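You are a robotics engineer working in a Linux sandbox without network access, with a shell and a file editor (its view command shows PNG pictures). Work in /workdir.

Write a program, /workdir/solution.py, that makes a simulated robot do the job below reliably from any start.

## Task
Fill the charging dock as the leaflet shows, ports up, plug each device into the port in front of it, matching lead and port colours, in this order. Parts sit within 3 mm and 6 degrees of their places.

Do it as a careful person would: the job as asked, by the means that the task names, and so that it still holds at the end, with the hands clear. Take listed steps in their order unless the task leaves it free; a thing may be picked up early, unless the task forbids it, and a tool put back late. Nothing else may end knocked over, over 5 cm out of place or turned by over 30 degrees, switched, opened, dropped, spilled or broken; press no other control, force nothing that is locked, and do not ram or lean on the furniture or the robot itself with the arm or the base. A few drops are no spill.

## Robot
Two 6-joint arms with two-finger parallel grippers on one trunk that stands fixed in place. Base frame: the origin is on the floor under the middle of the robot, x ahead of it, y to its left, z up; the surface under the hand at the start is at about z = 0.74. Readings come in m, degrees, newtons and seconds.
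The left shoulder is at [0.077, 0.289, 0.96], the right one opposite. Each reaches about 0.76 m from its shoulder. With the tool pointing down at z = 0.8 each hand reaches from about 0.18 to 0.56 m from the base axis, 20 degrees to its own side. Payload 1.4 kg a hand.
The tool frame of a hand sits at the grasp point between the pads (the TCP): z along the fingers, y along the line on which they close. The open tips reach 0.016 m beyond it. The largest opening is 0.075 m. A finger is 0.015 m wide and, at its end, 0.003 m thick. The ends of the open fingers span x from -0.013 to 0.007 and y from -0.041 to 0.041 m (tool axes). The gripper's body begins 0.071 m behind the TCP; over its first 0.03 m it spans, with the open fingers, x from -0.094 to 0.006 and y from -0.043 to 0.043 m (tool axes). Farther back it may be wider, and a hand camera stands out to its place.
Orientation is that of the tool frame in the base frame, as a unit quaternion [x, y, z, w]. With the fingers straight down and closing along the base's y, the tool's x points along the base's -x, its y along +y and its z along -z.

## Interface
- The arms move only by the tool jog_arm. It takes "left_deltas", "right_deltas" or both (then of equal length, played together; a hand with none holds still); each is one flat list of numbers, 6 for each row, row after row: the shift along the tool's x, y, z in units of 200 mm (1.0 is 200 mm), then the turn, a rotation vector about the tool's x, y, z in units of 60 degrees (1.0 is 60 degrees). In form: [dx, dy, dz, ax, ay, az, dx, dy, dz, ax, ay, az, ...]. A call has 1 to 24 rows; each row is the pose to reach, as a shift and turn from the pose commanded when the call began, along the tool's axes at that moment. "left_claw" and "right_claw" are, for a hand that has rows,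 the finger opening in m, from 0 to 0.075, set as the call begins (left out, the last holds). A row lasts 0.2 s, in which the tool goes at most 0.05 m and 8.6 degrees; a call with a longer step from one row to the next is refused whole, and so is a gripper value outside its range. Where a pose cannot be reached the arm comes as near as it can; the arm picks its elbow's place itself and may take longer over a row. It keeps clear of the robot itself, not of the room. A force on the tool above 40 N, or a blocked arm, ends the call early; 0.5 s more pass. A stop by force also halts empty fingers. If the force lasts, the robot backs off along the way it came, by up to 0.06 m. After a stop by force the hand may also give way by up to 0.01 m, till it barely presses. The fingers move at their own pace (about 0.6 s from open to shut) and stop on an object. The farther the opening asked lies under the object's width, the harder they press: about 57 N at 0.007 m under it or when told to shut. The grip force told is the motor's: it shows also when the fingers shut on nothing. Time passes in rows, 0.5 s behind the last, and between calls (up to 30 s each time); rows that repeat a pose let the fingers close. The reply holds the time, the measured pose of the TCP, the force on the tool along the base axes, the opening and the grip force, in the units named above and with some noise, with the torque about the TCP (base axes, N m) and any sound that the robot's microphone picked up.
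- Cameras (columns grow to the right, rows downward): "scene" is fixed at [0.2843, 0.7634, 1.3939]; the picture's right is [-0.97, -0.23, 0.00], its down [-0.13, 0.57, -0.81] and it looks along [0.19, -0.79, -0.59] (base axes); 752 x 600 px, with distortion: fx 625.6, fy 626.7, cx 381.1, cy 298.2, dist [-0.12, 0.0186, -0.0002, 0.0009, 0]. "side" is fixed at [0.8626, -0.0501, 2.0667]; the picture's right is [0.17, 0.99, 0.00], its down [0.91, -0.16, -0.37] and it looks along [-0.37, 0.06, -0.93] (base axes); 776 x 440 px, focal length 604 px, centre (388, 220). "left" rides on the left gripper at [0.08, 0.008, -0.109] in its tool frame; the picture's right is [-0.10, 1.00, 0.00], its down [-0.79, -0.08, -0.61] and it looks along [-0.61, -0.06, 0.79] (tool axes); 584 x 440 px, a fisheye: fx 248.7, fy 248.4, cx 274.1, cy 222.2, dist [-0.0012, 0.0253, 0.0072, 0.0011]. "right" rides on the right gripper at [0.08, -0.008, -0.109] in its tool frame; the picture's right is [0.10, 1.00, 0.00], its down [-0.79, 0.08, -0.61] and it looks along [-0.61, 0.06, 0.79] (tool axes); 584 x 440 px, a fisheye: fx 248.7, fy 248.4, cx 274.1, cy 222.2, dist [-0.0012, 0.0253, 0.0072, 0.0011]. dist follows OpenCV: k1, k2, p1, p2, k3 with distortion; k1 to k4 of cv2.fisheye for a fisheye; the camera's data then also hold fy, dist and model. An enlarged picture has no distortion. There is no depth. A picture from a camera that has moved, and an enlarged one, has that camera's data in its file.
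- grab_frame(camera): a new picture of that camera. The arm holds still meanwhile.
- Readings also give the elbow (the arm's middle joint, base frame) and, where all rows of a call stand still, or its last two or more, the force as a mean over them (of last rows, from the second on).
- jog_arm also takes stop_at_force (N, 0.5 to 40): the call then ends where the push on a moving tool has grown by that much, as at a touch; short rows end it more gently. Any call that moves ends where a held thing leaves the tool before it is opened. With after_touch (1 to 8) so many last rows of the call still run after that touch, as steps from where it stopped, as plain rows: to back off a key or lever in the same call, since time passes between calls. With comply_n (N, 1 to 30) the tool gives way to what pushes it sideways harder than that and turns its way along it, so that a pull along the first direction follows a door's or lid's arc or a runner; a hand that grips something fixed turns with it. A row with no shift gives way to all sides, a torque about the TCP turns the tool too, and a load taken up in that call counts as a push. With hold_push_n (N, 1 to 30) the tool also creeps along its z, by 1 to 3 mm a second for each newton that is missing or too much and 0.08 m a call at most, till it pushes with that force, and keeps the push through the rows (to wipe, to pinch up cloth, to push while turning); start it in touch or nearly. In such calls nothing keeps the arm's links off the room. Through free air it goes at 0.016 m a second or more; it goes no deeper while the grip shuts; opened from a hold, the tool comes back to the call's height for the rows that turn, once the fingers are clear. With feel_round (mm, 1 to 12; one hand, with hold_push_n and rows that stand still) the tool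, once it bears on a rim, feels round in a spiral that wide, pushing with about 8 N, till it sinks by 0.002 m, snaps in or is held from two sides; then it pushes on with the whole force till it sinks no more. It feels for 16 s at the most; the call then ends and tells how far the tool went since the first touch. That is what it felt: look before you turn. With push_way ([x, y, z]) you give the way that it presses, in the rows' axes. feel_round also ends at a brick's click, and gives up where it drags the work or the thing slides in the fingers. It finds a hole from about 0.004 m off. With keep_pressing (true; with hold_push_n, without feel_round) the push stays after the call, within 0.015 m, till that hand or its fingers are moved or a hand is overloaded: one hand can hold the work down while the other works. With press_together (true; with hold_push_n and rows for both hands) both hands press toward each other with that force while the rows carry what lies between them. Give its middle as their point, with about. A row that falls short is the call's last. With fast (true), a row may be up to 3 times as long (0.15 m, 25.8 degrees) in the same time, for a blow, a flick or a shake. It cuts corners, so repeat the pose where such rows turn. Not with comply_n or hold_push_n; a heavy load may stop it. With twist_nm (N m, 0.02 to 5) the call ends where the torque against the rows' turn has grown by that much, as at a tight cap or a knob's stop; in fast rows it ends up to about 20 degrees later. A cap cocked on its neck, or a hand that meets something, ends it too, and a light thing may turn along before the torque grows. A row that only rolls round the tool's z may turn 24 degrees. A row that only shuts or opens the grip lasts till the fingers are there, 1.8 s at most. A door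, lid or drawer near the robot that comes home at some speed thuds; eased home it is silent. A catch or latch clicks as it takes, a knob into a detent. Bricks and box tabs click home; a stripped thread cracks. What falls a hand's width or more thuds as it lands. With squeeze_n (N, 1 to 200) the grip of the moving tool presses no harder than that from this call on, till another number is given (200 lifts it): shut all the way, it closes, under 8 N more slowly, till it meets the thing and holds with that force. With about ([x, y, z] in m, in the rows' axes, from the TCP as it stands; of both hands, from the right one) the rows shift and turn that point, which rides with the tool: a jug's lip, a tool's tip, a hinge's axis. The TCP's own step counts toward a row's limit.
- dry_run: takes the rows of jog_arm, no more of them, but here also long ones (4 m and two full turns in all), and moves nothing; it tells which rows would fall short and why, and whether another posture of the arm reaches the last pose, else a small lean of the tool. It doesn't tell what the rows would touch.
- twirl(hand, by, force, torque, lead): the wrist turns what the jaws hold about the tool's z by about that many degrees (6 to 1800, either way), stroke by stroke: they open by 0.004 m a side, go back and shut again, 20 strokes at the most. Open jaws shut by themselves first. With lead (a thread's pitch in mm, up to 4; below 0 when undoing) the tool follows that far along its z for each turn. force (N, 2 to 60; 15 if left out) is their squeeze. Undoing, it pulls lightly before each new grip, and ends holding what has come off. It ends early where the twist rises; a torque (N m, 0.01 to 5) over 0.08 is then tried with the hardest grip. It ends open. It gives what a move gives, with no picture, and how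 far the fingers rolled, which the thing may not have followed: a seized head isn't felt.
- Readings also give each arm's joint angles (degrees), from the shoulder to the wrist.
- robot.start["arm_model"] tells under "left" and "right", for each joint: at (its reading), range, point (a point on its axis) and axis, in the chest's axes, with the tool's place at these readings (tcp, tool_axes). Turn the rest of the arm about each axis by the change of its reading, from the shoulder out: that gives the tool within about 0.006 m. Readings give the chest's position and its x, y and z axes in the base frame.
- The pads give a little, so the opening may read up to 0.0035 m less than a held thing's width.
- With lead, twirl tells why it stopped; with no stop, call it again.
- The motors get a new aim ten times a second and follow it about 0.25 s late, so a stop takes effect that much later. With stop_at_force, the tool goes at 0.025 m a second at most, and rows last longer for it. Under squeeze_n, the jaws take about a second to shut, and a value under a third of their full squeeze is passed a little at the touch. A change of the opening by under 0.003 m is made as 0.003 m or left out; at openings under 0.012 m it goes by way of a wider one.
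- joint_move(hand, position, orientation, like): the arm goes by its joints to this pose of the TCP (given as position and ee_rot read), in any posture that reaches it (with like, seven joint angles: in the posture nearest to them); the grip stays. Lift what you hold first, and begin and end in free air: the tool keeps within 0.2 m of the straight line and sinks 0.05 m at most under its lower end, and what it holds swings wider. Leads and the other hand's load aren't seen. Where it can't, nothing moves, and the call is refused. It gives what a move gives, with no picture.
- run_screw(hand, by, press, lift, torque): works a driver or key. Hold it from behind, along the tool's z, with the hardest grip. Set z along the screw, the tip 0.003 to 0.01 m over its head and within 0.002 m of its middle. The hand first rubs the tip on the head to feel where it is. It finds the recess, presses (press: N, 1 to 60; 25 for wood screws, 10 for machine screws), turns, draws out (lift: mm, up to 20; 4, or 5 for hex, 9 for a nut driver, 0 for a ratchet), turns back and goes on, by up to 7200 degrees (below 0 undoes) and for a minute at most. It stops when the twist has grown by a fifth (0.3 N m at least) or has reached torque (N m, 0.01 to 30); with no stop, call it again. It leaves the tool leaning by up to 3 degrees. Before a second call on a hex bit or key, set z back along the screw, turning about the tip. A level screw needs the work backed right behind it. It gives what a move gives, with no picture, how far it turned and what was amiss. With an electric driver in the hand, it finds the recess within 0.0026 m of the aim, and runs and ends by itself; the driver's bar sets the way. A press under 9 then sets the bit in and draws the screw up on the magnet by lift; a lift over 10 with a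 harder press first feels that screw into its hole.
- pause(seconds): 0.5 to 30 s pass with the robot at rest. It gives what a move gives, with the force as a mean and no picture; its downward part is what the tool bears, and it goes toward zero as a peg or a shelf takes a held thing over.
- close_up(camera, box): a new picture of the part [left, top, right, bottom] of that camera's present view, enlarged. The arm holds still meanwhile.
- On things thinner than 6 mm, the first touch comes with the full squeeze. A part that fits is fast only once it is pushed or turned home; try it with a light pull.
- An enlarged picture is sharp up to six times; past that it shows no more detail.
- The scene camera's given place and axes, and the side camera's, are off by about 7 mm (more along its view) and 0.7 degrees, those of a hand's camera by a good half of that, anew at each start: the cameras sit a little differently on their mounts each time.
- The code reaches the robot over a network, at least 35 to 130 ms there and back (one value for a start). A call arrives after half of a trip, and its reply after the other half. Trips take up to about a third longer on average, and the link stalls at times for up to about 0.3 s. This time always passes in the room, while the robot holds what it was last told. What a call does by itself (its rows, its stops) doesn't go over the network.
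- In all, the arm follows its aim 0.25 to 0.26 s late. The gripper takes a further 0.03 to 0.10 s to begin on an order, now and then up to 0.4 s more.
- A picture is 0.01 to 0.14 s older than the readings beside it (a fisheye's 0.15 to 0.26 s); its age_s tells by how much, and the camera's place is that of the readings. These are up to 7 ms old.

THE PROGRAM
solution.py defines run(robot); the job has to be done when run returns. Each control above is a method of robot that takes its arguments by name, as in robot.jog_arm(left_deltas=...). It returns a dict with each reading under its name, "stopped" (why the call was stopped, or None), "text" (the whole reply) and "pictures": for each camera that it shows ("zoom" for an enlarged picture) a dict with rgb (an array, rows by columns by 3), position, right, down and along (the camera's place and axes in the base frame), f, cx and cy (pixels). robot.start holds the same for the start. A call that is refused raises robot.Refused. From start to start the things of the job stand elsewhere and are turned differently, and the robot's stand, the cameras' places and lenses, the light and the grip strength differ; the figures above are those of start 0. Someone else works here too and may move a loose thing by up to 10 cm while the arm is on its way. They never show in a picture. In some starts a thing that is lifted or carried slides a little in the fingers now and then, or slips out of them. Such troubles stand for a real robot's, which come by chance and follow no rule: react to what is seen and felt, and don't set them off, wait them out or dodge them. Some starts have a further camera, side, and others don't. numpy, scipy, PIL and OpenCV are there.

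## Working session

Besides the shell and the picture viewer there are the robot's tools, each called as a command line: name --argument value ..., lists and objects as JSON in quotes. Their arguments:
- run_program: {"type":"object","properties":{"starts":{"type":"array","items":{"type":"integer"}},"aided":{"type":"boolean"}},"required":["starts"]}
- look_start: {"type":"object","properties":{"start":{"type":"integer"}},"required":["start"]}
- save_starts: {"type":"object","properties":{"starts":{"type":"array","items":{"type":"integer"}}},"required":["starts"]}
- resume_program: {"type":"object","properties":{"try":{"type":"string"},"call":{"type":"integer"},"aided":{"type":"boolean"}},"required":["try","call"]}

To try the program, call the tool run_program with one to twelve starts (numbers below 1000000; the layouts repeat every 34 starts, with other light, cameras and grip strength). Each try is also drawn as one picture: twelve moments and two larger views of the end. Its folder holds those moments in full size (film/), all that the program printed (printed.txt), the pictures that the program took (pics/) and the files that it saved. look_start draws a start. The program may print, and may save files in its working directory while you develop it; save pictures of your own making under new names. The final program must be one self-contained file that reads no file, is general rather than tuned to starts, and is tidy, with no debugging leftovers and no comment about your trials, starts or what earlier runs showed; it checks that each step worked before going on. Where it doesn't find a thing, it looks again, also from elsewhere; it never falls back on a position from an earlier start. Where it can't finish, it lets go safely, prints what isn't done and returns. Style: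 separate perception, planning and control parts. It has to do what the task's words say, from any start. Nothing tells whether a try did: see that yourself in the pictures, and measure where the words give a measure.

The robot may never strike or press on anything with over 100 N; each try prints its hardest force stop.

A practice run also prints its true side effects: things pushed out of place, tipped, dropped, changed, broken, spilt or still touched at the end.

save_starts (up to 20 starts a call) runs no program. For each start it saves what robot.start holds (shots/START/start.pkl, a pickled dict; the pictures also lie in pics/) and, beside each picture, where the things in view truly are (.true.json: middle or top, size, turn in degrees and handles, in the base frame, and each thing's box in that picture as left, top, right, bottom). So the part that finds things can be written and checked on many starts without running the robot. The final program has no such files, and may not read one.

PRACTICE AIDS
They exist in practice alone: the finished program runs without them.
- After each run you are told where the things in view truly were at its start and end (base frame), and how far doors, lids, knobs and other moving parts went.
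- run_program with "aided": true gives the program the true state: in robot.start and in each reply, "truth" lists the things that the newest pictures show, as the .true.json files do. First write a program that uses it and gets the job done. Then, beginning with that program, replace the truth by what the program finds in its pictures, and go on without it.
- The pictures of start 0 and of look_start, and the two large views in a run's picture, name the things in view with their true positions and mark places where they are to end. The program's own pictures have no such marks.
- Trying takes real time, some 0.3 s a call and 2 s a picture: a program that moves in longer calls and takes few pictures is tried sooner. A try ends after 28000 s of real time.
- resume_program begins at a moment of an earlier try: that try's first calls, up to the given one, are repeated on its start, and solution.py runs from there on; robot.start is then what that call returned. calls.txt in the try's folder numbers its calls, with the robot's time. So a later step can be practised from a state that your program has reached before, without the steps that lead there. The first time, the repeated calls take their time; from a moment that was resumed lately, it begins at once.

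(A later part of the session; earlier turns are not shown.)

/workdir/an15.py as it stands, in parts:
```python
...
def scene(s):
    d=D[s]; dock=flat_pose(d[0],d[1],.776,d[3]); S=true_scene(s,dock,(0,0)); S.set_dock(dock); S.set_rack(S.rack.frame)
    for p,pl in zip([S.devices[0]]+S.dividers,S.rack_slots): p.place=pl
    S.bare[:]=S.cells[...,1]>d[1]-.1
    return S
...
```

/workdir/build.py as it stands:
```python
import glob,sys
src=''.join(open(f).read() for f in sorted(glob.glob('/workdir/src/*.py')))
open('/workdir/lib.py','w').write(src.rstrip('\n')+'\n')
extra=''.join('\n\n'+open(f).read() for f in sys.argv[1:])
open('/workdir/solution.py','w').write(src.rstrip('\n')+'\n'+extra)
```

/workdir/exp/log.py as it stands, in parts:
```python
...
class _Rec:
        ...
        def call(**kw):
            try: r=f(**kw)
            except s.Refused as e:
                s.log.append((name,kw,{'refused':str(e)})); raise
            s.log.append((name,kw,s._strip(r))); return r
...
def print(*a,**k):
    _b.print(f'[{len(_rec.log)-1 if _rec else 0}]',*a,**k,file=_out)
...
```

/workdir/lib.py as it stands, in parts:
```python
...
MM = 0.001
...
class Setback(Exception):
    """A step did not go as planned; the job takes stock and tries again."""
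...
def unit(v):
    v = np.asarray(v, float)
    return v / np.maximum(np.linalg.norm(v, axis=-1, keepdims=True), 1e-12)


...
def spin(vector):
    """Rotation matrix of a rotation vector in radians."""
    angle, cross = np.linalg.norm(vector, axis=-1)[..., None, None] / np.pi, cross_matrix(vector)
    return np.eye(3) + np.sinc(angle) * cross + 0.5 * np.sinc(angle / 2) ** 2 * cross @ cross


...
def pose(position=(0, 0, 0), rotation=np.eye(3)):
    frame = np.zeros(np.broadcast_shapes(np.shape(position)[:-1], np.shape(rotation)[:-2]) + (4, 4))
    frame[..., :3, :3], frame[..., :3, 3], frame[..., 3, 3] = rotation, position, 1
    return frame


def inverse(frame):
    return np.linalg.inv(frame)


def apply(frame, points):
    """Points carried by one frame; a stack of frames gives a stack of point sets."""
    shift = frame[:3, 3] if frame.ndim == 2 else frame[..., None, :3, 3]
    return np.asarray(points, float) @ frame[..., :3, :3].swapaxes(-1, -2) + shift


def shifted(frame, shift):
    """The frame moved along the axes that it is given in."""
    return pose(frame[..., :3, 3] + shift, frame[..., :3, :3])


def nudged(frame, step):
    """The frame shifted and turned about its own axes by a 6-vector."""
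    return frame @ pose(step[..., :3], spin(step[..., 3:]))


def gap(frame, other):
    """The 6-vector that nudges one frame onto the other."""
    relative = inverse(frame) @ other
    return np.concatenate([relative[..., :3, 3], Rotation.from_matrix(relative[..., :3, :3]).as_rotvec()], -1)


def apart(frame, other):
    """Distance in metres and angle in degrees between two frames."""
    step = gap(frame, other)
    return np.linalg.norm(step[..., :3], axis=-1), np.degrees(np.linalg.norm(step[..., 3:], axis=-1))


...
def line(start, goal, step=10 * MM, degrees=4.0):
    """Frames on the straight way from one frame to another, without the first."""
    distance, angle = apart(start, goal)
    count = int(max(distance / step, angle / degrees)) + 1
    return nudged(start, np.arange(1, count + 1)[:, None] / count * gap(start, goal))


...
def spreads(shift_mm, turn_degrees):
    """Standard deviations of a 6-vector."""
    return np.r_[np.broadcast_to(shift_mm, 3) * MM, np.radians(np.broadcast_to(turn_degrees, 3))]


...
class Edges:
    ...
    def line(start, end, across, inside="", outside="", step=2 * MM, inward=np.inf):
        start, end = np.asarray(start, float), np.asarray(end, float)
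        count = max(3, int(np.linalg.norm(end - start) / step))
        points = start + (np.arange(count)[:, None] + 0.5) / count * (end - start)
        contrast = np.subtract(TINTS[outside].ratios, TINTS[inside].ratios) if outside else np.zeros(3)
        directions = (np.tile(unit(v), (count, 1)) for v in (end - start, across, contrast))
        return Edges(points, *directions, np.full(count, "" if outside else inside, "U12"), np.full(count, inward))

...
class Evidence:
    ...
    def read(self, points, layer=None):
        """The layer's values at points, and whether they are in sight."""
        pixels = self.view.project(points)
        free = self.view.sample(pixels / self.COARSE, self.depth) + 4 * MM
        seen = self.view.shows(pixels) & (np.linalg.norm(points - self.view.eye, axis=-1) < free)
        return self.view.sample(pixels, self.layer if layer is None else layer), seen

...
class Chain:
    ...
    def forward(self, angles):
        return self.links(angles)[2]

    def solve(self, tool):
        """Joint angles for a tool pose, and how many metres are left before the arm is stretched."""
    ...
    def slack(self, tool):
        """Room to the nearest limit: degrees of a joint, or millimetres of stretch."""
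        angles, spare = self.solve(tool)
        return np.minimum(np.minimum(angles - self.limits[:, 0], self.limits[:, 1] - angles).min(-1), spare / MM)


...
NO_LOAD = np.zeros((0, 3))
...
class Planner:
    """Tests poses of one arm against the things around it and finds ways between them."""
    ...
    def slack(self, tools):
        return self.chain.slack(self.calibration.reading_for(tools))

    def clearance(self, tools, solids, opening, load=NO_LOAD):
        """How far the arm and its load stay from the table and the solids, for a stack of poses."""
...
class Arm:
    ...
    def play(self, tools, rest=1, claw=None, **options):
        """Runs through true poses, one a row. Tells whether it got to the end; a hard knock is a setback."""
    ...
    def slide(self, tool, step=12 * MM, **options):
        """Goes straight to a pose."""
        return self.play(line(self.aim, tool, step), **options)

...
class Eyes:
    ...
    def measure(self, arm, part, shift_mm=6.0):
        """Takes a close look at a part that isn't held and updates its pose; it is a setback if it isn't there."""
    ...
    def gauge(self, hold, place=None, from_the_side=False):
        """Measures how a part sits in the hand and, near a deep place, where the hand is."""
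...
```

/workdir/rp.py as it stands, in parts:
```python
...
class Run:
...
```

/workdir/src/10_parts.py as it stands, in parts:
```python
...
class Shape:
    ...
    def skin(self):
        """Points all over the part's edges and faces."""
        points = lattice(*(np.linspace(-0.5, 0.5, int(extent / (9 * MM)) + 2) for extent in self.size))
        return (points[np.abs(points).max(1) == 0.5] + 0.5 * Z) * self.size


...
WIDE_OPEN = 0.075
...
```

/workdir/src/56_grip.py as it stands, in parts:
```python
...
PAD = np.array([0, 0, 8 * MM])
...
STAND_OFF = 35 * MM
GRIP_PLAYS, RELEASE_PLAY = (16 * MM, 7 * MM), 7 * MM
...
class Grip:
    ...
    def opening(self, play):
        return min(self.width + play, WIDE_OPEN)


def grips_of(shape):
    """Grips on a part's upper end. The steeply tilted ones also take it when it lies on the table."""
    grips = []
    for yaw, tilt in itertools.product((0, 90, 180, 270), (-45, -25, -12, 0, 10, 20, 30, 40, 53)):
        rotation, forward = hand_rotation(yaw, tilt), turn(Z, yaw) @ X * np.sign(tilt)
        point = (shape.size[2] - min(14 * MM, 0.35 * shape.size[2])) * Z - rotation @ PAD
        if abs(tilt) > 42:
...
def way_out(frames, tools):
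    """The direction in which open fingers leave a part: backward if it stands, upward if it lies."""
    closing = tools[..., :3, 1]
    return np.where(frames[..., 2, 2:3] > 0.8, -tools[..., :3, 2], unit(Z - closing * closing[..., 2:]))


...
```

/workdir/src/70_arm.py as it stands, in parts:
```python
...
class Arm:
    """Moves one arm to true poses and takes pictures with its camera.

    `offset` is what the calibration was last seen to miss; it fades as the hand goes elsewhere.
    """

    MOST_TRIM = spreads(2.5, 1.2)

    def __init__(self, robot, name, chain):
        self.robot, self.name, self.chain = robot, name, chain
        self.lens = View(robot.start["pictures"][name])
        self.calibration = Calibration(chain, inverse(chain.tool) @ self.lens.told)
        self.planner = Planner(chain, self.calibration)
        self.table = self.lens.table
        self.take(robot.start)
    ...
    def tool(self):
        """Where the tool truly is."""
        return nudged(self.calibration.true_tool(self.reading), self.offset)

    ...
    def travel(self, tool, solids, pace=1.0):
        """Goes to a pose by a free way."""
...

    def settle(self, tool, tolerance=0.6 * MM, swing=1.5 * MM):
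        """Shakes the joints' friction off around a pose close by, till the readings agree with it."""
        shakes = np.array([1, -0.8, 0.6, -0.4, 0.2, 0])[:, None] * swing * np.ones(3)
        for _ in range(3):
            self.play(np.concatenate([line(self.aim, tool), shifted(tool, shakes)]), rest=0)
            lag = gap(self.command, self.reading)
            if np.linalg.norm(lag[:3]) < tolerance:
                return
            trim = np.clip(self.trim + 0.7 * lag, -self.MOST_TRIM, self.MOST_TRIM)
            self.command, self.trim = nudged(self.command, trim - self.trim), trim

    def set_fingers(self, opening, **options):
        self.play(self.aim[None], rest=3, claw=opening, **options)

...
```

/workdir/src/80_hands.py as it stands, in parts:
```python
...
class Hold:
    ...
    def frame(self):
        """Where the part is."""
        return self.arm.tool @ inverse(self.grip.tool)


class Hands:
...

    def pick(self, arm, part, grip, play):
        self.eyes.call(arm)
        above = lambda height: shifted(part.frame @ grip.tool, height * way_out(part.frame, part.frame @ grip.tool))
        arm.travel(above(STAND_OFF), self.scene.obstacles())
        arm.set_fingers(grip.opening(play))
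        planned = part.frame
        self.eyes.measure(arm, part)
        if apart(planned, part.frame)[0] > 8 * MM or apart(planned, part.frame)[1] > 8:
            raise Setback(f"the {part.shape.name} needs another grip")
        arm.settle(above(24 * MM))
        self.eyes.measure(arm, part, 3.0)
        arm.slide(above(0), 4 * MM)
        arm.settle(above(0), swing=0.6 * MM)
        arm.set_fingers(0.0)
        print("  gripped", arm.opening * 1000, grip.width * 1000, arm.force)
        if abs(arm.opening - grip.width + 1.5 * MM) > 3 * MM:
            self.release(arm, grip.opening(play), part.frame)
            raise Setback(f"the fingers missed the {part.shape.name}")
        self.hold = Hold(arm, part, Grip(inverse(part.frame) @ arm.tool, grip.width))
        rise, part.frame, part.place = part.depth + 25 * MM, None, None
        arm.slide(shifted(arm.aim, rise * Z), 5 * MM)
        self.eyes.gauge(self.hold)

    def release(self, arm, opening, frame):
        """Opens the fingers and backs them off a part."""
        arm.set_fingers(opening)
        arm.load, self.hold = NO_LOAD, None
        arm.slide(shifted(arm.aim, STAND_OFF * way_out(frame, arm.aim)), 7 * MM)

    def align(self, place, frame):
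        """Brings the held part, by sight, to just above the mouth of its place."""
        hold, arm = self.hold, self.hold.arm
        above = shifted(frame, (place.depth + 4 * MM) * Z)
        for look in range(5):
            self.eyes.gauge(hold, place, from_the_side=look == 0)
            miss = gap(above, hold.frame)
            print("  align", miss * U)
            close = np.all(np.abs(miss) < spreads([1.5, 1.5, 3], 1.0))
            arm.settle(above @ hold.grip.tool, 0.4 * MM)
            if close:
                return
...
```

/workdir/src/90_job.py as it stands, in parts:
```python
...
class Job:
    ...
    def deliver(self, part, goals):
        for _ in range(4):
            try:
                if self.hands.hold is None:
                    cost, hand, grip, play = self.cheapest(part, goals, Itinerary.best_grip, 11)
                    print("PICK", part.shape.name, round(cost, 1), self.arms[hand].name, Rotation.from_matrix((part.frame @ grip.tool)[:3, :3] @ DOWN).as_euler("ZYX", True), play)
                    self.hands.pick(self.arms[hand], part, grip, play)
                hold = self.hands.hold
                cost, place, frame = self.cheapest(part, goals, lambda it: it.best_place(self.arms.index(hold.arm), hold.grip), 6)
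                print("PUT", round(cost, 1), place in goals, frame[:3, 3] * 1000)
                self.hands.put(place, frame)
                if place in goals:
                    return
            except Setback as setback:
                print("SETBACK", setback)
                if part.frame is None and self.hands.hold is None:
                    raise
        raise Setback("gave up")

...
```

```bash
cd /workdir && grep "TRY\|Error\|Setback" runs/013_start12/out.txt | cut -c1-200
```

```text
[11] TRY 2 [ 1.63 -2.04  0.  ] [-0.89  0.63  1.97  0.01 -0.02  0.08] -> [ 3.64 -0.63  0.32 -0.22 -0.99  0.  ] [-6.2  4.9  5.8]
[18] TRY 3 [ 0.33 -0.45  0.  ] [ 0.2   0.22  4.22 -0.17  0.09 -0.2 ] -> [-1.44 -0.52 -6.56 -0.02  0.31 -0.26] [ 0.6 -1.2 -0.6]
[25] TRY 2 [-0.36 -0.17  0.  ] [ 1.04  0.37  3.19 -0.05  0.14 -0.1 ] -> [ 0.    0.38 -5.86  0.08 -0.36  0.45] [-6.3  5.1  0.4]
[32] TRY 3 [-1.62 -0.19  0.  ] [-1.31  1.19  3.1   0.34  0.08 -0.16] -> [ 0.47  0.34 -6.01 -0.28 -0.17  0.46] [-1.9  0.9  1.5]
[44] TRY 2 [-0.69  2.66  0.  ] [-0.32  1.22  1.46  0.11  0.02  0.08] -> [ 2.99 -2.49 -0.75 -0.37 -0.7   0.03] [-6.4  5.2  1.7]
[51] TRY 3 [ 0.18 -0.28  0.  ] [ 0.57  0.56  3.8  -0.    0.1  -0.13] -> [ 3.19 -2.59 -0.04 -0.21 -0.61  0.04] [-0.2  0.3  5.5]
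[58] TRY 2 [-0.23 -0.53  0.  ] [-0.35 -0.32  4.2  -0.12 -0.11 -0.02] -> [-0.    1.01 -5.73  0.42  0.25  0.19] [-4.9  5.2  1.2]
[65] TRY 3 [-0.84 -0.31  0.  ] [ 0.18 -1.12  4.87  0.    0.07 -0.08] -> [-0.06 -0.79 -6.52 -0.17 -0.03  0.34] [-4.5  4.6  0.8]
[77] TRY 2 [ 0.39 -0.19  0.  ] [ 1.95 -1.1   5.61  0.04 -0.07  0.27] -> [-0.52  0.21 -5.83 -0.24 -0.17  0.04] [-4.8  3.7  0.4]
[84] TRY 3 [ 0.77 -0.16  0.  ] [ 0.61 -0.43  5.88  0.05 -0.09 -0.08] -> [-0.45  0.84 -6.25  0.05  0.05 -0.08] [-4.9  4.4  0.5]
[91] TRY 2 [0.02 1.24 0.  ] [ 0.42  0.12  4.29  0.02 -0.08 -0.18] -> [ 0.65 -0.16 -5.16 -0.05  0.07  0.28] [-4.6  5.   1.1]
[98] TRY 3 [ 0.44 -0.4   0.  ] [ 1.65 -1.09  5.03 -0.2  -0.2   0.06] -> [-0.11  0.96 -6.45  0.12 -0.05  0.19] [-4.6  4.2 -0.6]
[110] TRY 2 [-0.15  0.43  0.  ] [-1.83  1.53  2.38  0.23  0.31 -0.37] -> [-0.3  -1.12 -3.66 -0.26 -0.41  0.18] [-4.2  4.8  0.4]
[117] TRY 3 [ 1.55 -0.22  0.  ] [ 1.26  0.32  6.2  -0.09 -0.3   0.02] -> [-1.1   1.3  -7.17  0.18  0.31 -0.01] [-5.4  4.3 -0.8]
```

```bash
cd /workdir && cat > exp/r3.py <<'EOF'
def go(job,robot):
    H=job.hands; hold=H.hold; arm=hold.arm; rng=np.random.default_rng(3)
    base=shifted(arm.aim,25*MM*Z); arm.slide(base)
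    def decay(n,rep=1): return np.repeat((-1.0)**np.arange(n)*(1-np.arange(n)/n),rep)[:,None]
    def joints(T,amp,d):
        q=arm.chain.solve(T)[0]; return arm.chain.forward(q+d*np.array(amp))@inverse(arm.chain.forward(q))@T
    D={'none':lambda T:T[None],
       'trans1.5':lambda T:shifted(T,np.array([1,-0.8,0.6,-0.4,0.2,0])[:,None]*1.5*MM*np.ones(3)),
       'rot1x8':lambda T:nudged(T,decay(8)*spreads(0,1.0)),
       'rot1.6x12':lambda T:nudged(T,decay(12)*spreads(0,1.6)),
       'rot.8x8x2':lambda T:nudged(T,decay(8,2)*spreads(0,.8)),
       'joint8':lambda T:joints(T,[.35,.35,.35,-1,-1,1],decay(8)),
       'joint8x2':lambda T:joints(T,[.25,.25,.25,-.7,-.7,.7],decay(8,2))}
    for name,f in D.items():
        L=[]
        for k in range(9):
            T=shifted(base,rng.uniform(-5,5,3)*MM)
            arm.play(np.concatenate([line(arm.aim,T),f(T),T[None]]),rest=0)
            g=gap(arm.command,arm.reading); R=arm.command[:3,:3]; L.append(np.r_[R@g[:3],R@g[3:]]*U)
        print('SH',name,'mean',np.mean(L,0),'sd',np.std(L,0))
EOF
python3 replay.py 011_start12 94 exp/r3.py
```

```text
62282
```

resume_program --try "011_start12" --call 94

```text
start 12: the program ran to its end; ended at 331 s after 64 calls; force stops 0; side effects: cd divider1 is still touched; picture: runs/014_start12/film.png
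truly, at the start (base frame, m): dock divider middle [0.446, 0.276, 0.775], turned -63.0 degrees; dock divider middle [0.462, 0.244, 0.775], turned -63.0 degrees; dock divider middle [0.479, 0.213, 0.775], turned -63.0 degrees; dock divider middle [0.495, 0.181, 0.775], turned -63.0 degrees; dock divider middle [0.512, 0.149, 0.775], turned -63.0 degrees; small phone middle [0.529, 0.117, 0.807], turned -63.0 degrees; big battery pack middle [0.395, -0.125, 0.792], turned 173.0 degrees; slim battery pack middle [0.426, -0.006, 0.786], turned -95.0 degrees; pocket speaker middle [0.654, 0.097, 0.78], turned -177.0 degrees; short red lead middle [0.304, -0.351, 0.742]; wide red plug middle [0.33, -0.253, 0.744], turned -25.0 degrees; narrow red plug middle [0.363, -0.27, 0.744], turned -25.0 degrees; short white lead middle [0.665, -0.399, 0.742]; wide white plug middle [0.712, -0.309, 0.744], turned -39.0 degrees; narrow white plug middle [0.741, -0.334, 0.744], turned -39.0 degrees; short blue lead middle [0.611, -0.324, 0.743]
truly, at the end (base frame, m): dock divider middle [0.547, -0.046, 0.835], turned -91.0 degrees; dock divider middle [0.462, 0.244, 0.775], turned -62.0 degrees; dock divider middle [0.479, 0.212, 0.775], turned -62.0 degrees; dock divider middle [0.495, 0.181, 0.775], turned -62.0 degrees; dock divider middle [0.512, 0.149, 0.775], turned -62.0 degrees; small phone middle [0.529, 0.117, 0.807], turned -62.0 degrees; big battery pack middle [0.395, -0.125, 0.792], turned 173.0 degrees; slim battery pack middle [0.426, -0.006, 0.786], turned -95.0 degrees; pocket speaker middle [0.654, 0.097, 0.78], turned -177.0 degrees; short red lead middle [0.304, -0.351, 0.742]; wide red plug middle [0.33, -0.253, 0.744], turned -25.0 degrees; narrow red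 plug middle [0.363, -0.27, 0.744], turned -25.0 degrees; short white lead middle [0.665, -0.399, 0.742]; wide white plug middle [0.712, -0.309, 0.744], turned -39.0 degrees; narrow white plug middle [0.741, -0.334, 0.744], turned -39.0 degrees; short blue lead middle [0.611, -0.324, 0.743]
 0.16] sd [0.85 0.29 0.98 0.08 0.06 0.13]
[55] SH joint8 mean [ 0.5   0.18  0.45 -0.08  0.03  0.2 ] sd [0.6  0.53 1.09 0.1  0.1  0.13]
[64] SH joint8x2 mean [-0.21  0.23 -0.65 -0.02  0.02  0.08] sd [0.6  0.52 1.03 0.09 0.08 0.11]
[64] real 169 cpu 0
```

```bash
cd /workdir && grep "SH\|Error\|Setback" runs/014_start12/out.txt | cut -c1-200
```

```text
[10] SH none mean [-1.03 -0.5  -0.85 -0.05 -0.06  0.21] sd [0.42 0.67 1.16 0.11 0.18 0.14]
[19] SH trans1.5 mean [-0.55  0.24 -0.49 -0.01 -0.03  0.19] sd [0.65 0.79 1.32 0.08 0.1  0.1 ]
[28] SH rot1x8 mean [-0.01  0.17 -0.09 -0.01  0.04  0.12] sd [0.41 0.44 0.86 0.12 0.12 0.08]
[37] SH rot1.6x12 mean [-0.28  0.28 -0.44 -0.03  0.    0.1 ] sd [0.55 0.45 0.78 0.12 0.1  0.08]
[46] SH rot.8x8x2 mean [-0.01  0.31 -0.15 -0.01 -0.01  0.16] sd [0.85 0.29 0.98 0.08 0.06 0.13]
[55] SH joint8 mean [ 0.5   0.18  0.45 -0.08  0.03  0.2 ] sd [0.6  0.53 1.09 0.1  0.1  0.13]
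[64] SH joint8x2 mean [-0.21  0.23 -0.65 -0.02  0.02  0.08] sd [0.6  0.52 1.03 0.09 0.08 0.11]
```

```bash
cd /workdir && python3 - <<'EOF'
p='src/70_arm.py'; s=open(p).read()
a=s.index('    def settle('); b=s.index('    def set_fingers')
s=s[:a]+'''    def settle(self, tool, swing_degrees=1.0):
        """Goes to a pose close by, rocks the joints' friction off there and makes up for any sag."""
        rocking = ((-1) ** np.arange(9) * np.linspace(1, 0, 9))[:, None] * spreads(0, swing_degrees)
        for _ in range(2):
            self.play(np.concatenate([line(self.aim, tool, 6 * MM), nudged(tool, rocking)]), rest=0)
            lag = gap(self.command, self.reading)
            if np.all(np.abs(lag) < spreads(1.5, 0.5)):
                return
            trim = np.clip(self.trim + 0.8 * lag, -self.MOST_TRIM, self.MOST_TRIM)
            self.command, self.trim = nudged(self.command, trim - self.trim), trim

'''+s[b:]
s=s.replace("MOST_TRIM = spreads(2.5, 1.2)","MOST_TRIM = spreads(5, 1.5)")
open(p,'w').write(s)

p='src/56_grip.py'; s=open(p).read()
s=s.replace('''        return min(self.width + play, WIDE_OPEN)
''','''        return min(self.width + play, WIDE_OPEN)

    def closed_at(self, tool):
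        """The grip that results when the fingers close at another pose, and square the part up between them."""
        closing = self.tool[:3, 1]
        pad = apply(tool, PAD)
        rotation = spin(np.cross(tool[:3, 1], closing)) @ tool[:3, :3]
        return replace(self, tool=pose(pad - closing * (pad @ closing) - rotation @ PAD, rotation))
''')
open(p,'w').write(s)

p='src/80_hands.py'; s=open(p).read()
a=s.index('    def pick(self')
s=s[:a]+'''    def pick(self, arm, part, grip, play):
        self.eyes.call(arm)
        above = lambda height: shifted(part.frame @ grip.tool, height * way_out(part.frame, part.frame @ grip.tool))
        arm.travel(above(STAND_OFF), self.scene.obstacles())
        arm.set_fingers(grip.opening(play))
        planned = part.frame
        self.eyes.measure(arm, part)
        if apart(planned, part.frame)[0] > 8 * MM or apart(planned, part.frame)[1] > 8:
            raise Setback(f"the {part.shape.name} needs another grip")
        arm.slide(above(26 * MM))
        arm.settle(above(0), 0.6)
        grip = grip.closed_at(inverse(part.frame) @ arm.tool)
        arm.set_fingers(0.0)
        print("  gripped", arm.opening * 1000, grip.width * 1000, arm.force)
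        if abs(arm.opening - grip.width + 1.2 * MM) > 2.5 * MM:
            self.release(arm, grip.opening(play), part.frame)
            raise Setback(f"the fingers missed the {part.shape.name}")
        self.hold = Hold(arm, part, grip)
        arm.load = apply(inverse(grip.tool), part.shape.skin())
        rise, part.frame, part.place = part.depth + 25 * MM, None, None
        arm.slide(shifted(arm.aim, rise * Z), 5 * MM)
        self.check_hold()

    def check_hold(self):
        hold = self.hold
        if hold.arm.opening < hold.grip.width - 3.7 * MM:
            hold.arm.load, self.hold = NO_LOAD, None
            raise Setback(f"the {hold.part.shape.name} slipped out")

    def release(self, arm, opening, frame):
        """Opens the fingers and backs them off a part."""
        arm.set_fingers(opening)
        arm.load, self.hold = NO_LOAD, None
        arm.slide(shifted(arm.aim, STAND_OFF * way_out(frame, arm.aim)), 7 * MM)

    def align(self, place, mouth):
        """Brings the held part, by sight, to just above the mouth of its place."""
        hold, above = self.hold, shifted(mouth, 5 * MM * Z)
        for look in range(4):
            self.check_hold()
            self.eyes.gauge(hold, place, from_the_side=look == 0)
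            print("  align", gap(above, hold.frame) * U)
            if look and np.all(np.abs(gap(above, hold.frame)) < spreads([2, 2, 3], 1.0)):
                return
            hold.arm.settle(above @ hold.grip.tool)

    def slide_rate(self, frame):
        """How far the held part slides sideways on a level for each metre that the arm is told to go below it."""
        give = self.hold.arm.chain.give(frame @ self.hold.grip.tool, frame[:3, 3], Z)
        return 0.75 * give[:3] / give[2] - 0.75 * Z

    def feel_in(self, mouth, width):
        """Rests the held part lightly on the mouth of its place and rubs it to and fro. Tells whether it dropped in."""
        hold, slide = self.hold, self.slide_rate(mouth)
        onward = unit(slide + 0.05 * unit((mouth[:3, 3] - hold.arm.chain.root) * (1, 1, 0)))
        strokes = int(2.6 * width / MM)
        share = np.linspace(0, 1, int(strokes * (2.6 * width / MM + 3)))[:, None]
        rubs = (2 * share - 1) * width * onward + np.sin(np.pi * strokes * share) * (width + 0.5 * MM) * np.cross(Z, onward)
        path = [2 * MM * Z - width * onward, -width * onward, *(rubs - (2 + 4 * share) * MM * (Z + slide)), -6 * MM * Z, -8 * MM * Z]
        hold.arm.play(shifted(mouth @ hold.grip.tool, np.array(path)))
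        print("  feel", gap(mouth, hold.frame) * U, hold.arm.force)
        return (hold.frame - mouth)[2, 3] < -3 * MM

    def set_down(self, frame):
        """Lowers the held part till it bears, then takes the push off. Tells whether it got all the way down."""
        hold, arm = self.hold, self.hold.arm
        home = frame @ hold.grip.tool
        arm.play(np.concatenate([line(arm.aim, home, 2.5 * MM), shifted(home, -np.c_[[2, 4, 5]] * MM * (Z + self.slide_rate(frame)))]))
        print("  down", gap(frame, hold.frame) * U, arm.force)
        height = (hold.frame - frame)[2, 3]
        arm.slide(shifted(home, max(height - MM, -3 * MM) * Z))
        return height < 3.5 * MM

    def put(self, place, frame):
        hold, arm = self.hold, self.hold.arm
        obstacles, mouth = self.scene.obstacles(hold.part), shifted(frame, place.depth * Z)
        above = shifted(mouth @ hold.grip.tool, np.c_[[20, 35, 50, 65]] * MM * Z)
        room = arm.planner.clearance(above, obstacles, arm.opening, arm.load)
        room = np.where(arm.planner.slack(above) > 2, np.minimum(room, Planner.MARGIN), -1)
        arm.travel(above[room.argmax()], obstacles, pace=0.7)
        for attempt in range(5):
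            self.check_hold()
            arm.slide(shifted(mouth @ hold.grip.tool, 11 * MM * Z), 5 * MM)
            self.align(place, mouth)
            if (not place.depth or self.feel_in(mouth, (2 + 0.4 * attempt) * MM)) and self.set_down(frame):
                break
        else:
            arm.slide(shifted(mouth @ hold.grip.tool, 20 * MM * Z), 5 * MM)
            raise Setback(f"the {hold.part.shape.name} does not go in")
        hold.part.frame, hold.part.place = frame, place
        self.release(arm, hold.grip.opening(RELEASE_PLAY), frame)
        self.eyes.measure(arm, hold.part, 2.0)
'''
open(p,'w').write(s)
p='src/90_job.py'; s=open(p).read()
s=s.replace("for _ in range(4):\n            try:","for _ in range(5):\n            try:")
s=s.replace("if part.frame is None and self.hands.hold is None:","if part.frame is None and self.hands.hold is None or 'not go in' in str(setback):")
open(p,'w').write(s)
EOF
python3 build.py exp/log.py && python3 -c "import solution"
```

```text
(no output)
```

run_program --starts '[1,12,26,6,8,15]'

```text
start 1: the program ran to its end; ended at 163 s after 96 calls; force stops 0; side effects: none; picture: runs/015_start1/film.png
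truly, at the start (base frame, m): dock divider middle [0.443, 0.4, 0.775], turned -94.0 degrees; dock divider middle [0.44, 0.364, 0.775], turned -94.0 degrees; dock divider middle [0.438, 0.328, 0.775], turned -94.0 degrees; dock divider middle [0.436, 0.292, 0.775], turned -94.0 degrees; dock divider middle [0.433, 0.256, 0.775], turned -94.0 degrees; small phone middle [0.431, 0.22, 0.807], turned -94.0 degrees; big battery pack middle [0.583, 0.325, 0.792], turned 57.0 degrees; slim battery pack middle [0.564, -0.087, 0.786], turned 11.0 degrees; pocket speaker middle [0.407, 0.153, 0.78], turned -155.0 degrees; short red lead middle [0.326, -0.214, 0.742]; wide red plug middle [0.353, -0.116, 0.744], turned -26.0 degrees; narrow red plug middle [0.386, -0.134, 0.744], turned -26.0 degrees; short white lead middle [0.621, -0.258, 0.742]; wide white plug middle [0.66, -0.164, 0.744], turned -33.0 degrees; narrow white plug middle [0.691, -0.186, 0.744], turned -34.0 degrees; short blue lead middle [0.542, -0.244, 0.746]
truly, at the end (base frame, m): dock divider middle [0.502, -0.111, 0.79], turned -90.0 degrees; dock divider middle [0.44, 0.362, 0.775], turned -94.0 degrees; dock divider middle [0.438, 0.328, 0.775], turned -94.0 degrees; dock divider middle [0.436, 0.292, 0.775], turned -94.0 degrees; dock divider middle [0.433, 0.256, 0.775], turned -94.0 degrees; small phone middle [0.431, 0.22, 0.807], turned -94.0 degrees; big battery pack middle [0.583, 0.325, 0.792], turned 57.0 degrees; slim battery pack middle [0.564, -0.087, 0.786], turned 11.0 degrees; pocket speaker middle [0.407, 0.153, 0.78], turned -155.0 degrees; short red lead middle [0.326, -0.214, 0.742]; wide red plug middle [0.353, -0.116, 0.744], turned -26.0 degrees; narrow red plug middle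 [0.386, -0.134, 0.744], turned -26.0 degrees; short white lead middle [0.621, -0.258, 0.742]; wide white plug middle [0.66, -0.164, 0.744], turned -33.0 degrees; narrow white plug middle [0.691, -0.186, 0.744], turned -34.0 degrees; short blue lead middle [0.542, -0.244, 0.746]
in pick
    self.eyes.measure(arm, part)
    ~~~~~~~~~~~~~~~~~^^^^^^^^^^^
  File "solution.py", line 1701, in measure
    raise Setback(f"the {shape.name} is not where it was")
<run_path>.Setback: the divider is not where it was
[96] real 154 cpu 21

start 12: the program ran to its end; ended at 440 s after 236 calls; force stops 0; side effects: none; picture: runs/015_start12/film.png
truly, at the start (base frame, m): dock divider middle [0.446, 0.276, 0.775], turned -63.0 degrees; dock divider middle [0.462, 0.244, 0.775], turned -63.0 degrees; dock divider middle [0.479, 0.213, 0.775], turned -63.0 degrees; dock divider middle [0.495, 0.181, 0.775], turned -63.0 degrees; dock divider middle [0.512, 0.149, 0.775], turned -63.0 degrees; small phone middle [0.529, 0.117, 0.807], turned -63.0 degrees; big battery pack middle [0.395, -0.125, 0.792], turned 173.0 degrees; slim battery pack middle [0.426, -0.006, 0.786], turned -95.0 degrees; pocket speaker middle [0.654, 0.097, 0.78], turned -177.0 degrees; short red lead middle [0.304, -0.351, 0.742]; wide red plug middle [0.33, -0.253, 0.744], turned -25.0 degrees; narrow red plug middle [0.363, -0.27, 0.744], turned -25.0 degrees; short white lead middle [0.665, -0.399, 0.742]; wide white plug middle [0.712, -0.309, 0.744], turned -39.0 degrees; narrow white plug middle [0.741, -0.334, 0.744], turned -39.0 degrees; short blue lead middle [0.611, -0.324, 0.743]
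truly, at the end (base frame, m): dock divider middle [0.552, -0.213, 0.79], turned -90.0 degrees; dock divider middle [0.552, -0.156, 0.79], turned -90.0 degrees; dock divider middle [0.552, -0.1, 0.79], turned -90.0 degrees; dock divider middle [0.552, -0.043, 0.79], turned -90.0 degrees; dock divider middle [0.512, 0.149, 0.775], turned -62.0 degrees; small phone middle [0.528, 0.117, 0.807], turned -62.0 degrees; big battery pack middle [0.395, -0.125, 0.792], turned 173.0 degrees; slim battery pack middle [0.426, -0.006, 0.786], turned -95.0 degrees; pocket speaker middle [0.654, 0.097, 0.78], turned -177.0 degrees; short red lead middle [0.304, -0.351, 0.742]; wide red plug middle [0.33, -0.253, 0.744], turned -25.0 degrees; narrow red plug middle [0.363, -0.27, 0.744], turned -25.0 degrees; short white lead middle [0.665, -0.399, 0.742]; wide white plug middle [0.712, -0.309, 0.744], turned -39.0 degrees; narrow white plug middle [0.741, -0.334, 0.744], turned -39.0 degrees; short blue lead middle [0.611, -0.324, 0.743]
n pick
    self.eyes.measure(arm, part)
    ~~~~~~~~~~~~~~~~~^^^^^^^^^^^
  File "solution.py", line 1701, in measure
    raise Setback(f"the {shape.name} is not where it was")
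<run_path>.Setback: the divider is not where it was
[236] real 382 cpu 30

start 26: the program ran to its end; ended at 117 s after 71 calls; force stops 0; side effects: none; picture: runs/015_start26/film.png
truly, at the start (base frame, m): dock divider middle [0.407, 0.253, 0.775], turned -74.0 degrees; dock divider middle [0.417, 0.218, 0.775], turned -74.0 degrees; dock divider middle [0.427, 0.183, 0.775], turned -74.0 degrees; dock divider middle [0.437, 0.149, 0.775], turned -74.0 degrees; dock divider middle [0.447, 0.114, 0.775], turned -74.0 degrees; small phone middle [0.457, 0.08, 0.807], turned -74.0 degrees; big battery pack middle [0.267, -0.113, 0.792], turned 31.0 degrees; slim battery pack middle [0.586, 0.238, 0.786], turned -93.0 degrees; pocket speaker middle [0.62, 0.312, 0.78], turned -100.0 degrees; short red lead middle [0.378, -0.388, 0.742]; wide red plug middle [0.35, -0.29, 0.744], turned 5.0 degrees; narrow red plug middle [0.388, -0.288, 0.744], turned 5.0 degrees; short white lead middle [0.7, -0.455, 0.742]; wide white plug middle [0.638, -0.374, 0.744], turned 27.0 degrees; narrow white plug middle [0.673, -0.359, 0.744], turned 26.0 degrees; short blue lead middle [0.554, -0.344, 0.742]
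truly, at the end (base frame, m): dock divider middle [0.41, 0.267, 0.775], turned -77.0 degrees; dock divider middle [0.417, 0.231, 0.775], turned -77.0 degrees; dock divider middle [0.425, 0.196, 0.775], turned -77.0 degrees; dock divider middle [0.433, 0.161, 0.775], turned -77.0 degrees; dock divider middle [0.441, 0.124, 0.775], turned -77.0 degrees; small phone middle [0.449, 0.093, 0.807], turned -77.0 degrees; big battery pack middle [0.267, -0.113, 0.792], turned 31.0 degrees; slim battery pack middle [0.586, 0.238, 0.786], turned -93.0 degrees; pocket speaker middle [0.62, 0.312, 0.78], turned -100.0 degrees; short red lead middle [0.378, -0.388, 0.742]; wide red plug middle [0.35, -0.29, 0.744], turned 5.0 degrees; narrow red plug middle [0.388, -0.288, 0.744], turned 5.0 degrees; short white lead middle [0.7, -0.455, 0.742]; wide white plug middle [0.638, -0.374, 0.744], turned 27.0 degrees; narrow white plug middle [0.673, -0.359, 0.744], turned 26.0 degrees; short blue lead middle [0.554, -0.344, 0.742]
 in pick
    self.eyes.measure(arm, part)
    ~~~~~~~~~~~~~~~~~^^^^^^^^^^^
  File "solution.py", line 1701, in measure
    raise Setback(f"the {shape.name} is not where it was")
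<run_path>.Setback: the divider is not where it was
[71] real 99 cpu 16

start 6: the program ran to its end; ended at 335 s after 161 calls; force stops 0; side effects: cd divider3 is still touched; picture: runs/015_start6/film.png
truly, at the start (base frame, m): dock divider middle [0.392, 0.164, 0.775], turned -82.0 degrees; dock divider middle [0.397, 0.129, 0.775], turned -82.0 degrees; dock divider middle [0.402, 0.093, 0.775], turned -82.0 degrees; dock divider middle [0.407, 0.057, 0.775], turned -82.0 degrees; dock divider middle [0.412, 0.022, 0.775], turned -82.0 degrees; small phone middle [0.417, -0.014, 0.807], turned -82.0 degrees; big battery pack middle [0.502, 0.075, 0.792], turned 157.0 degrees; slim battery pack middle [0.623, -0.28, 0.786], turned -106.0 degrees; pocket speaker middle [0.466, 0.233, 0.78], turned -13.0 degrees; short red lead middle [0.375, -0.553, 0.742]; wide red plug middle [0.384, -0.452, 0.744], turned -17.0 degrees; narrow red plug middle [0.42, -0.464, 0.744], turned -17.0 degrees; short white lead middle [0.658, -0.447, 0.742]; wide white plug middle [0.66, -0.345, 0.744], turned -12.0 degrees; narrow white plug middle [0.696, -0.354, 0.744], turned -12.0 degrees; short blue lead middle [0.556, -0.446, 0.742]
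truly, at the end (base frame, m): dock divider middle [0.502, -0.312, 0.79], turned -90.0 degrees; dock divider middle [0.502, -0.256, 0.79], turned -90.0 degrees; dock divider middle [0.502, -0.2, 0.825], turned -89.0 degrees; dock divider middle [0.407, 0.058, 0.775], turned -82.0 degrees; dock divider middle [0.412, 0.023, 0.775], turned -82.0 degrees; small phone middle [0.417, -0.013, 0.807], turned -82.0 degrees; big battery pack middle [0.502, 0.075, 0.792], turned 157.0 degrees; slim battery pack middle [0.623, -0.28, 0.786], turned -106.0 degrees; pocket speaker middle [0.466, 0.233, 0.78], turned -13.0 degrees; short red lead middle [0.375, -0.553, 0.742]; wide red plug middle [0.384, -0.452, 0.744], turned -17.0 degrees; narrow red plug middle [0.42, -0.464, 0.744], turned -17.0 degrees; short white lead middle [0.658, -0.447, 0.742]; wide white plug middle [0.66, -0.345, 0.744], turned -12.0 degrees; narrow white plug middle [0.696, -0.354, 0.744], turned -12.0 degrees; short blue lead middle [0.556, -0.446, 0.742]
in deliver
    self.hands.put(place, frame)
    ~~~~~~~~~~~~~~^^^^^^^^^^^^^^
  File "solution.py", line 1836, in put
    raise Setback(f"the {hold.part.shape.name} does not go in")
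<run_path>.Setback: the divider does not go in
[161] real 305 cpu 21

start 8: the program ran to its end; ended at 29 s after 18 calls; force stops 0; side effects: none; picture: runs/015_start8/film.png
truly, at the start (base frame, m): dock divider middle [0.531, 0.228, 0.775], turned -114.0 degrees; dock divider middle [0.516, 0.195, 0.775], turned -114.0 degrees; dock divider middle [0.502, 0.162, 0.775], turned -114.0 degrees; dock divider middle [0.487, 0.129, 0.775], turned -114.0 degrees; dock divider middle [0.472, 0.096, 0.775], turned -114.0 degrees; small phone middle [0.458, 0.063, 0.807], turned -114.0 degrees; big battery pack middle [0.582, -0.141, 0.792], turned -171.0 degrees; slim battery pack middle [0.373, 0.344, 0.786], turned 105.0 degrees; pocket speaker middle [0.632, -0.07, 0.78], turned -100.0 degrees; short red lead middle [0.336, -0.458, 0.742]; wide red plug middle [0.38, -0.366, 0.744], turned -37.0 degrees; narrow red plug middle [0.41, -0.39, 0.744], turned -37.0 degrees; short white lead middle [0.728, -0.398, 0.742]; wide white plug middle [0.679, -0.309, 0.744], turned 18.0 degrees; narrow white plug middle [0.715, -0.298, 0.744], turned 18.0 degrees; short blue lead middle [0.635, -0.354, 0.742]
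truly, at the end (base frame, m): dock divider middle [0.531, 0.228, 0.775], turned -114.0 degrees; dock divider middle [0.516, 0.195, 0.775], turned -114.0 degrees; dock divider middle [0.502, 0.162, 0.775], turned -114.0 degrees; dock divider middle [0.487, 0.129, 0.775], turned -114.0 degrees; dock divider middle [0.472, 0.096, 0.775], turned -114.0 degrees; small phone middle [0.458, 0.063, 0.807], turned -114.0 degrees; big battery pack middle [0.582, -0.141, 0.792], turned -171.0 degrees; slim battery pack middle [0.373, 0.344, 0.786], turned 105.0 degrees; pocket speaker middle [0.632, -0.07, 0.78], turned -100.0 degrees; short red lead middle [0.336, -0.458, 0.742]; wide red plug middle [0.38, -0.366, 0.744], turned -37.0 degrees; narrow red plug middle [0.41, -0.39, 0.744], turned -37.0 degrees; short white lead middle [0.728, -0.398, 0.742]; wide white plug middle [0.679, -0.309, 0.744], turned 18.0 degrees; narrow white plug middle [0.715, -0.298, 0.744], turned 18.0 degrees; short blue lead middle [0.635, -0.354, 0.742]
~^^^^^^^^^^^^^^^^^^^^^^^^^^^^^^^^^^^^^
  File "solution.py", line 1411, in play
    raise Setback(f"the {self.name} arm was stopped: {reply['stopped'] or 'out of reach'}")
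<run_path>.Setback: the left arm was stopped: out of reach
[18] real 25 cpu 3

start 15: the program ran to its end; ended at 33 s after 24 calls; force stops 0; side effects: none; picture: runs/015_start15/film.png
truly, at the start (base frame, m): dock divider middle [0.569, 0.278, 0.775], turned -95.0 degrees; dock divider middle [0.566, 0.242, 0.775], turned -95.0 degrees; dock divider middle [0.563, 0.206, 0.775], turned -95.0 degrees; dock divider middle [0.56, 0.17, 0.775], turned -95.0 degrees; dock divider middle [0.557, 0.134, 0.775], turned -95.0 degrees; small phone middle [0.554, 0.098, 0.807], turned -95.0 degrees; big battery pack middle [0.37, -0.039, 0.792], turned -90.0 degrees; slim battery pack middle [0.429, -0.164, 0.786], turned 70.0 degrees; pocket speaker middle [0.577, 0.357, 0.78], turned 170.0 degrees; short red lead middle [0.43, -0.401, 0.742]; wide red plug middle [0.424, -0.299, 0.744], turned -8.0 degrees; narrow red plug middle [0.461, -0.306, 0.744], turned -8.0 degrees; short white lead middle [0.701, -0.465, 0.742]; wide white plug middle [0.667, -0.369, 0.744], turned 9.0 degrees; narrow white plug middle [0.704, -0.364, 0.744], turned 9.0 degrees; short blue lead middle [0.385, -0.315, 0.742]
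truly, at the end (base frame, m): dock divider middle [0.569, 0.278, 0.775], turned -95.0 degrees; dock divider middle [0.566, 0.242, 0.775], turned -95.0 degrees; dock divider middle [0.563, 0.206, 0.775], turned -95.0 degrees; dock divider middle [0.56, 0.17, 0.775], turned -95.0 degrees; dock divider middle [0.557, 0.134, 0.775], turned -95.0 degrees; small phone middle [0.554, 0.098, 0.807], turned -95.0 degrees; big battery pack middle [0.37, -0.039, 0.792], turned -90.0 degrees; slim battery pack middle [0.429, -0.164, 0.786], turned 70.0 degrees; pocket speaker middle [0.577, 0.357, 0.78], turned 170.0 degrees; short red lead middle [0.43, -0.401, 0.742]; wide red plug middle [0.424, -0.299, 0.744], turned -8.0 degrees; narrow red plug middle [0.461, -0.306, 0.744], turned -8.0 degrees; short white lead middle [0.701, -0.465, 0.742]; wide white plug middle [0.667, -0.369, 0.744], turned 9.0 degrees; narrow white plug middle [0.704, -0.364, 0.744], turned 9.0 degrees; short blue lead middle [0.385, -0.315, 0.742]
~^^^^^^^^^^^^^^^^^^^^^^^^^^^^^^^^^^^^^
  File "solution.py", line 1411, in play
    raise Setback(f"the {self.name} arm was stopped: {reply['stopped'] or 'out of reach'}")
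<run_path>.Setback: the left arm was stopped: out of reach
[24] real 28 cpu 2
```

```bash
cd /workdir && for s in 1 26; do echo == $s; grep -v "sight\|^ \|Trace" runs/015_start$s/out.txt | cut -c1-120 | tail -8; done; echo == 12; grep  "feel\|down\|PICK\|PUT\|measure\|SETB" runs/015_start12/out.txt | cut -c1-120 | tail -22; echo == 6;  grep "feel\|down\|PICK\|PUT\|align\|gauge" runs/015_start6/out.txt | cut -c1-120 | tail -30; python3 - <<'EOF'
from rp import *
for s in (8,15):
    r=Run(f'015_start{s}'); l=r.log[-1]; print(len(l[1]['left_deltas'])//6, l[2]['left_joint angles'], l[2]['left_position'], [t for t in l[2]['text'].split('\n') if 'reach' in t])
EOF
```

```text
== 1
[93]    anchor 0.79 114 [-0.26 -0.93  0.49  0.03  0.04 -0.04]
[93]   measure divider 0.89 48 1.0 [ 0.01 -0.27  2.18 -2.49 -0.38  0.47]
[93] PICK divider 6.1 left [ -4.81 -40.    -0.  ] 0.016
[96]    anchor 0.68 119 [ 0.46 -1.99  0.3  -0.03 -0.39  1.18]
[96]   measure divider 0.86 42 0.35 [-0.03  0.46 -0.3   5.37 -0.27  0.91]
[96] SETBACK the divider is not where it was
<run_path>.Setback: the divider is not where it was
[96] real 154 cpu 21
== 26
[67] slim battery pack [0.77, -0.03, -0.03, -0.05] [598.8  230.21 740.  ] 177.40303341673922
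[67] big battery pack [0.48, 0.29, 0.27, 0.25, 0.25] [ 277.  -121.5  740. ] -59.85508370411568
[67] PICK divider 7.4 right [ 16.22 -53.     0.  ] 0.016
[71]    anchor 0.17 22 [ 3.32 -2.54  0.91  0.55 -0.1  -0.28]
[71]   measure divider 0.48 34 0.06 [-44.83  -6.35  15.95   0.03  -0.04 -16.69]
[71] SETBACK the divider is not where it was
<run_path>.Setback: the divider is not where it was
[71] real 99 cpu 16
== 12
[167]   measure divider 0.81 44 0.81 [-0.21 -0.21 -0.24 -0.02  0.13  0.24]
[172] PUT 5.8 False [560.68 -55.44 758.  ]
[181]   feel [ 0.22  0.15 -5.83  0.02  0.07 -0.02] [-5.   5.3  0.1]
[182]   down [-0.24  0.79  2.3  -0.25 -0.5   0.01] [ 3.9 -2.4  5.7]
[186]   measure divider 0.94 50 1.0 [ 0.08  0.03  2.45 -0.21 -1.03  0.37]
[186] PICK divider 5.8 right [  0.56 -31.03  -0.25] 0.016
[192]   measure divider 0.78 42 1.0 [-0.26 -0.05 -0.23 -0.06  0.09 -0.85]
[197] PUT 0.5 True [ 560.75 -111.44  758.  ]
[206]   feel [ 0.14 -0.7  -5.79 -0.34 -0.22 -0.2 ] [1.3 1.1 0.9]
[207]   down [ 0.29 -0.86  1.62 -0.01 -0.81 -0.11] [3.  1.3 7.2]
[211]   measure divider 0.85 41 1.0 [ 0.01  0.3   1.83  0.39 -0.45 -0.26]
[211] PICK divider 6.4 left [ 27.41 -40.    -0.  ] 0.016
[215]   measure divider 0.83 45 0.48 [-0.11  0.01 -0.16  0.57 -0.13  0.22]
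[219] PUT 0.7 True [560.68 -55.44 758.  ]
[228]   feel [ 0.7   1.16 -6.75  0.27 -0.07  0.09] [-4.2  4.4  0.5]
[229]   down [ 0.06  0.79  1.91 -0.1  -0.68  0.08] [ 4.5 -4.5  7.6]
[233]   measure divider 0.9 35 1.0 [ 0.05 -0.25  1.7  -2.18 -0.72  0.35]
[233] PICK divider 14.2 left [-62.59 -40.    -0.  ] 0.016
[236]   measure divider 0.92 66 0.0 [-0.15  0.19  0.3  -0.46  0.24 -0.53]
[236] SETBACK the divider is not where it was
    self.eyes.measure(arm, part)
  File "solution.py", line 1701, in measure
== 6
[102]   align [-0.93  0.29 -0.63  0.14  0.13 -0.18]
[104]   feel [ 0.1  -0.95 -6.23 -0.27 -0.09 -0.26] [ 0.1 -0.4  1.7]
[105]   down [ 0.53 -1.5   1.   -0.18 -1.26 -0.5 ] [ 2.2 -0.3  9. ]
[109] PICK divider 5.5 right [  7.14 -20.     0.  ] 0.016
[116] PUT 0.3 True [ 492.25 -195.05  758.  ]
[120]   gauge divider 2 0.75 101 1.0 [ 0.82 -0.28  0.59 -0.29 -0.47 -0.63]
[120]   align [ 2.16 -0.19  8.66 -0.22 -0.64 -0.89]
[122]   gauge divider 1 0.81 43 1.0 [-0.04  0.    0.    0.    0.04 -0.05]
[122]   align [-1.22  1.2   0.26  0.16  0.16  0.19]
[124]   feel [-2.14 -0.22 -1.93 -0.02  0.29 -0.01] [-6.9 -1.2 10.8]
[127]   gauge divider 2 0.78 104 1.0 [-0.03 -0.08 -0.09 -0.06  0.15 -0.15]
[127]   align [-1.2   0.35  3.86 -0.06  0.37 -0.07]
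[129]   gauge divider 1 0.85 46 1.0 [-0.21  0.1   0.07  0.13  0.42  0.06]
[129]   align [ 0.14 -0.13  1.24  0.24  0.31 -0.08]
[132]   feel [-3.79 -0.14 -2.11  0.03  0.39  0.05] [-2.  -0.7 12.8]
[135]   gauge divider 2 0.76 103 1.0 [ 0.01 -0.07 -0.02 -0.05 -0.21 -0.07]
[135]   align [-0.52  0.77  3.76  0.09 -0.07  0.04]
[137]   gauge divider 1 0.81 44 1.0 [-0.02  0.08  0.02  0.08  0.03  0.03]
[137]   align [-0.59  0.77  0.14  0.21  0.07  0.09]
[141]   feel [-3.75 -0.97 -2.56 -0.15  0.48 -0.15] [-5.4 -1.1 11.1]
[144]   gauge divider 2 0.76 103 1.0 [-0.09 -0.04  0.02 -0.05  0.01  0.03]
[144]   align [-0.04  0.03  4.32 -0.17  0.04 -0.03]
[146]   gauge divider 1 0.83 45 1.0 [-0.01  0.05  0.03  0.04  0.04  0.03]
[146]   align [ 0.55  0.3   0.62  0.14 -0.15 -0.01]
[150]   feel [-3.92  0.85 -2.59  0.36  0.41  0.39] [-5.2 -1.5 11.5]
[153]   gauge divider 2 0.77 104 1.0 [-0.14 -0.05  0.01 -0.07  0.09  0.01]
[153]   align [-0.99 -0.2   3.92  0.42  0.27  0.17]
[155]   gauge divider 1 0.83 45 1.0 [-0.02  0.03  0.02  0.06  0.04 -0.03]
[155]   align [-0.13  0.44  0.25  0.23  0.06  0.01]
[160]   feel [-3.37 -1.32 -2.75 -0.14  0.52 -0.04] [-6.4 -2.3  9. ]
6 [61.7, 61.5, 0.0, 23.4, 72.9, 124.7, 65.9] [0.3808, -0.1658, 0.9448] ["left hand out of reach, approached as far as the arm can: row 3 (row 3: the arm can't take that pose from this posture; short by 0.016 m and 4.0 degrees)"]
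11 [59.9, 66.5, 0.0, 19.6, 68.2, 143.3, 42.9] [0.4402, -0.1257, 0.9496] ["left hand out of reach, approached as far as the arm can: row 9 (row 9: the arm can't take that pose from this posture; short by 0.007 m and 2.0 degrees)"]
```

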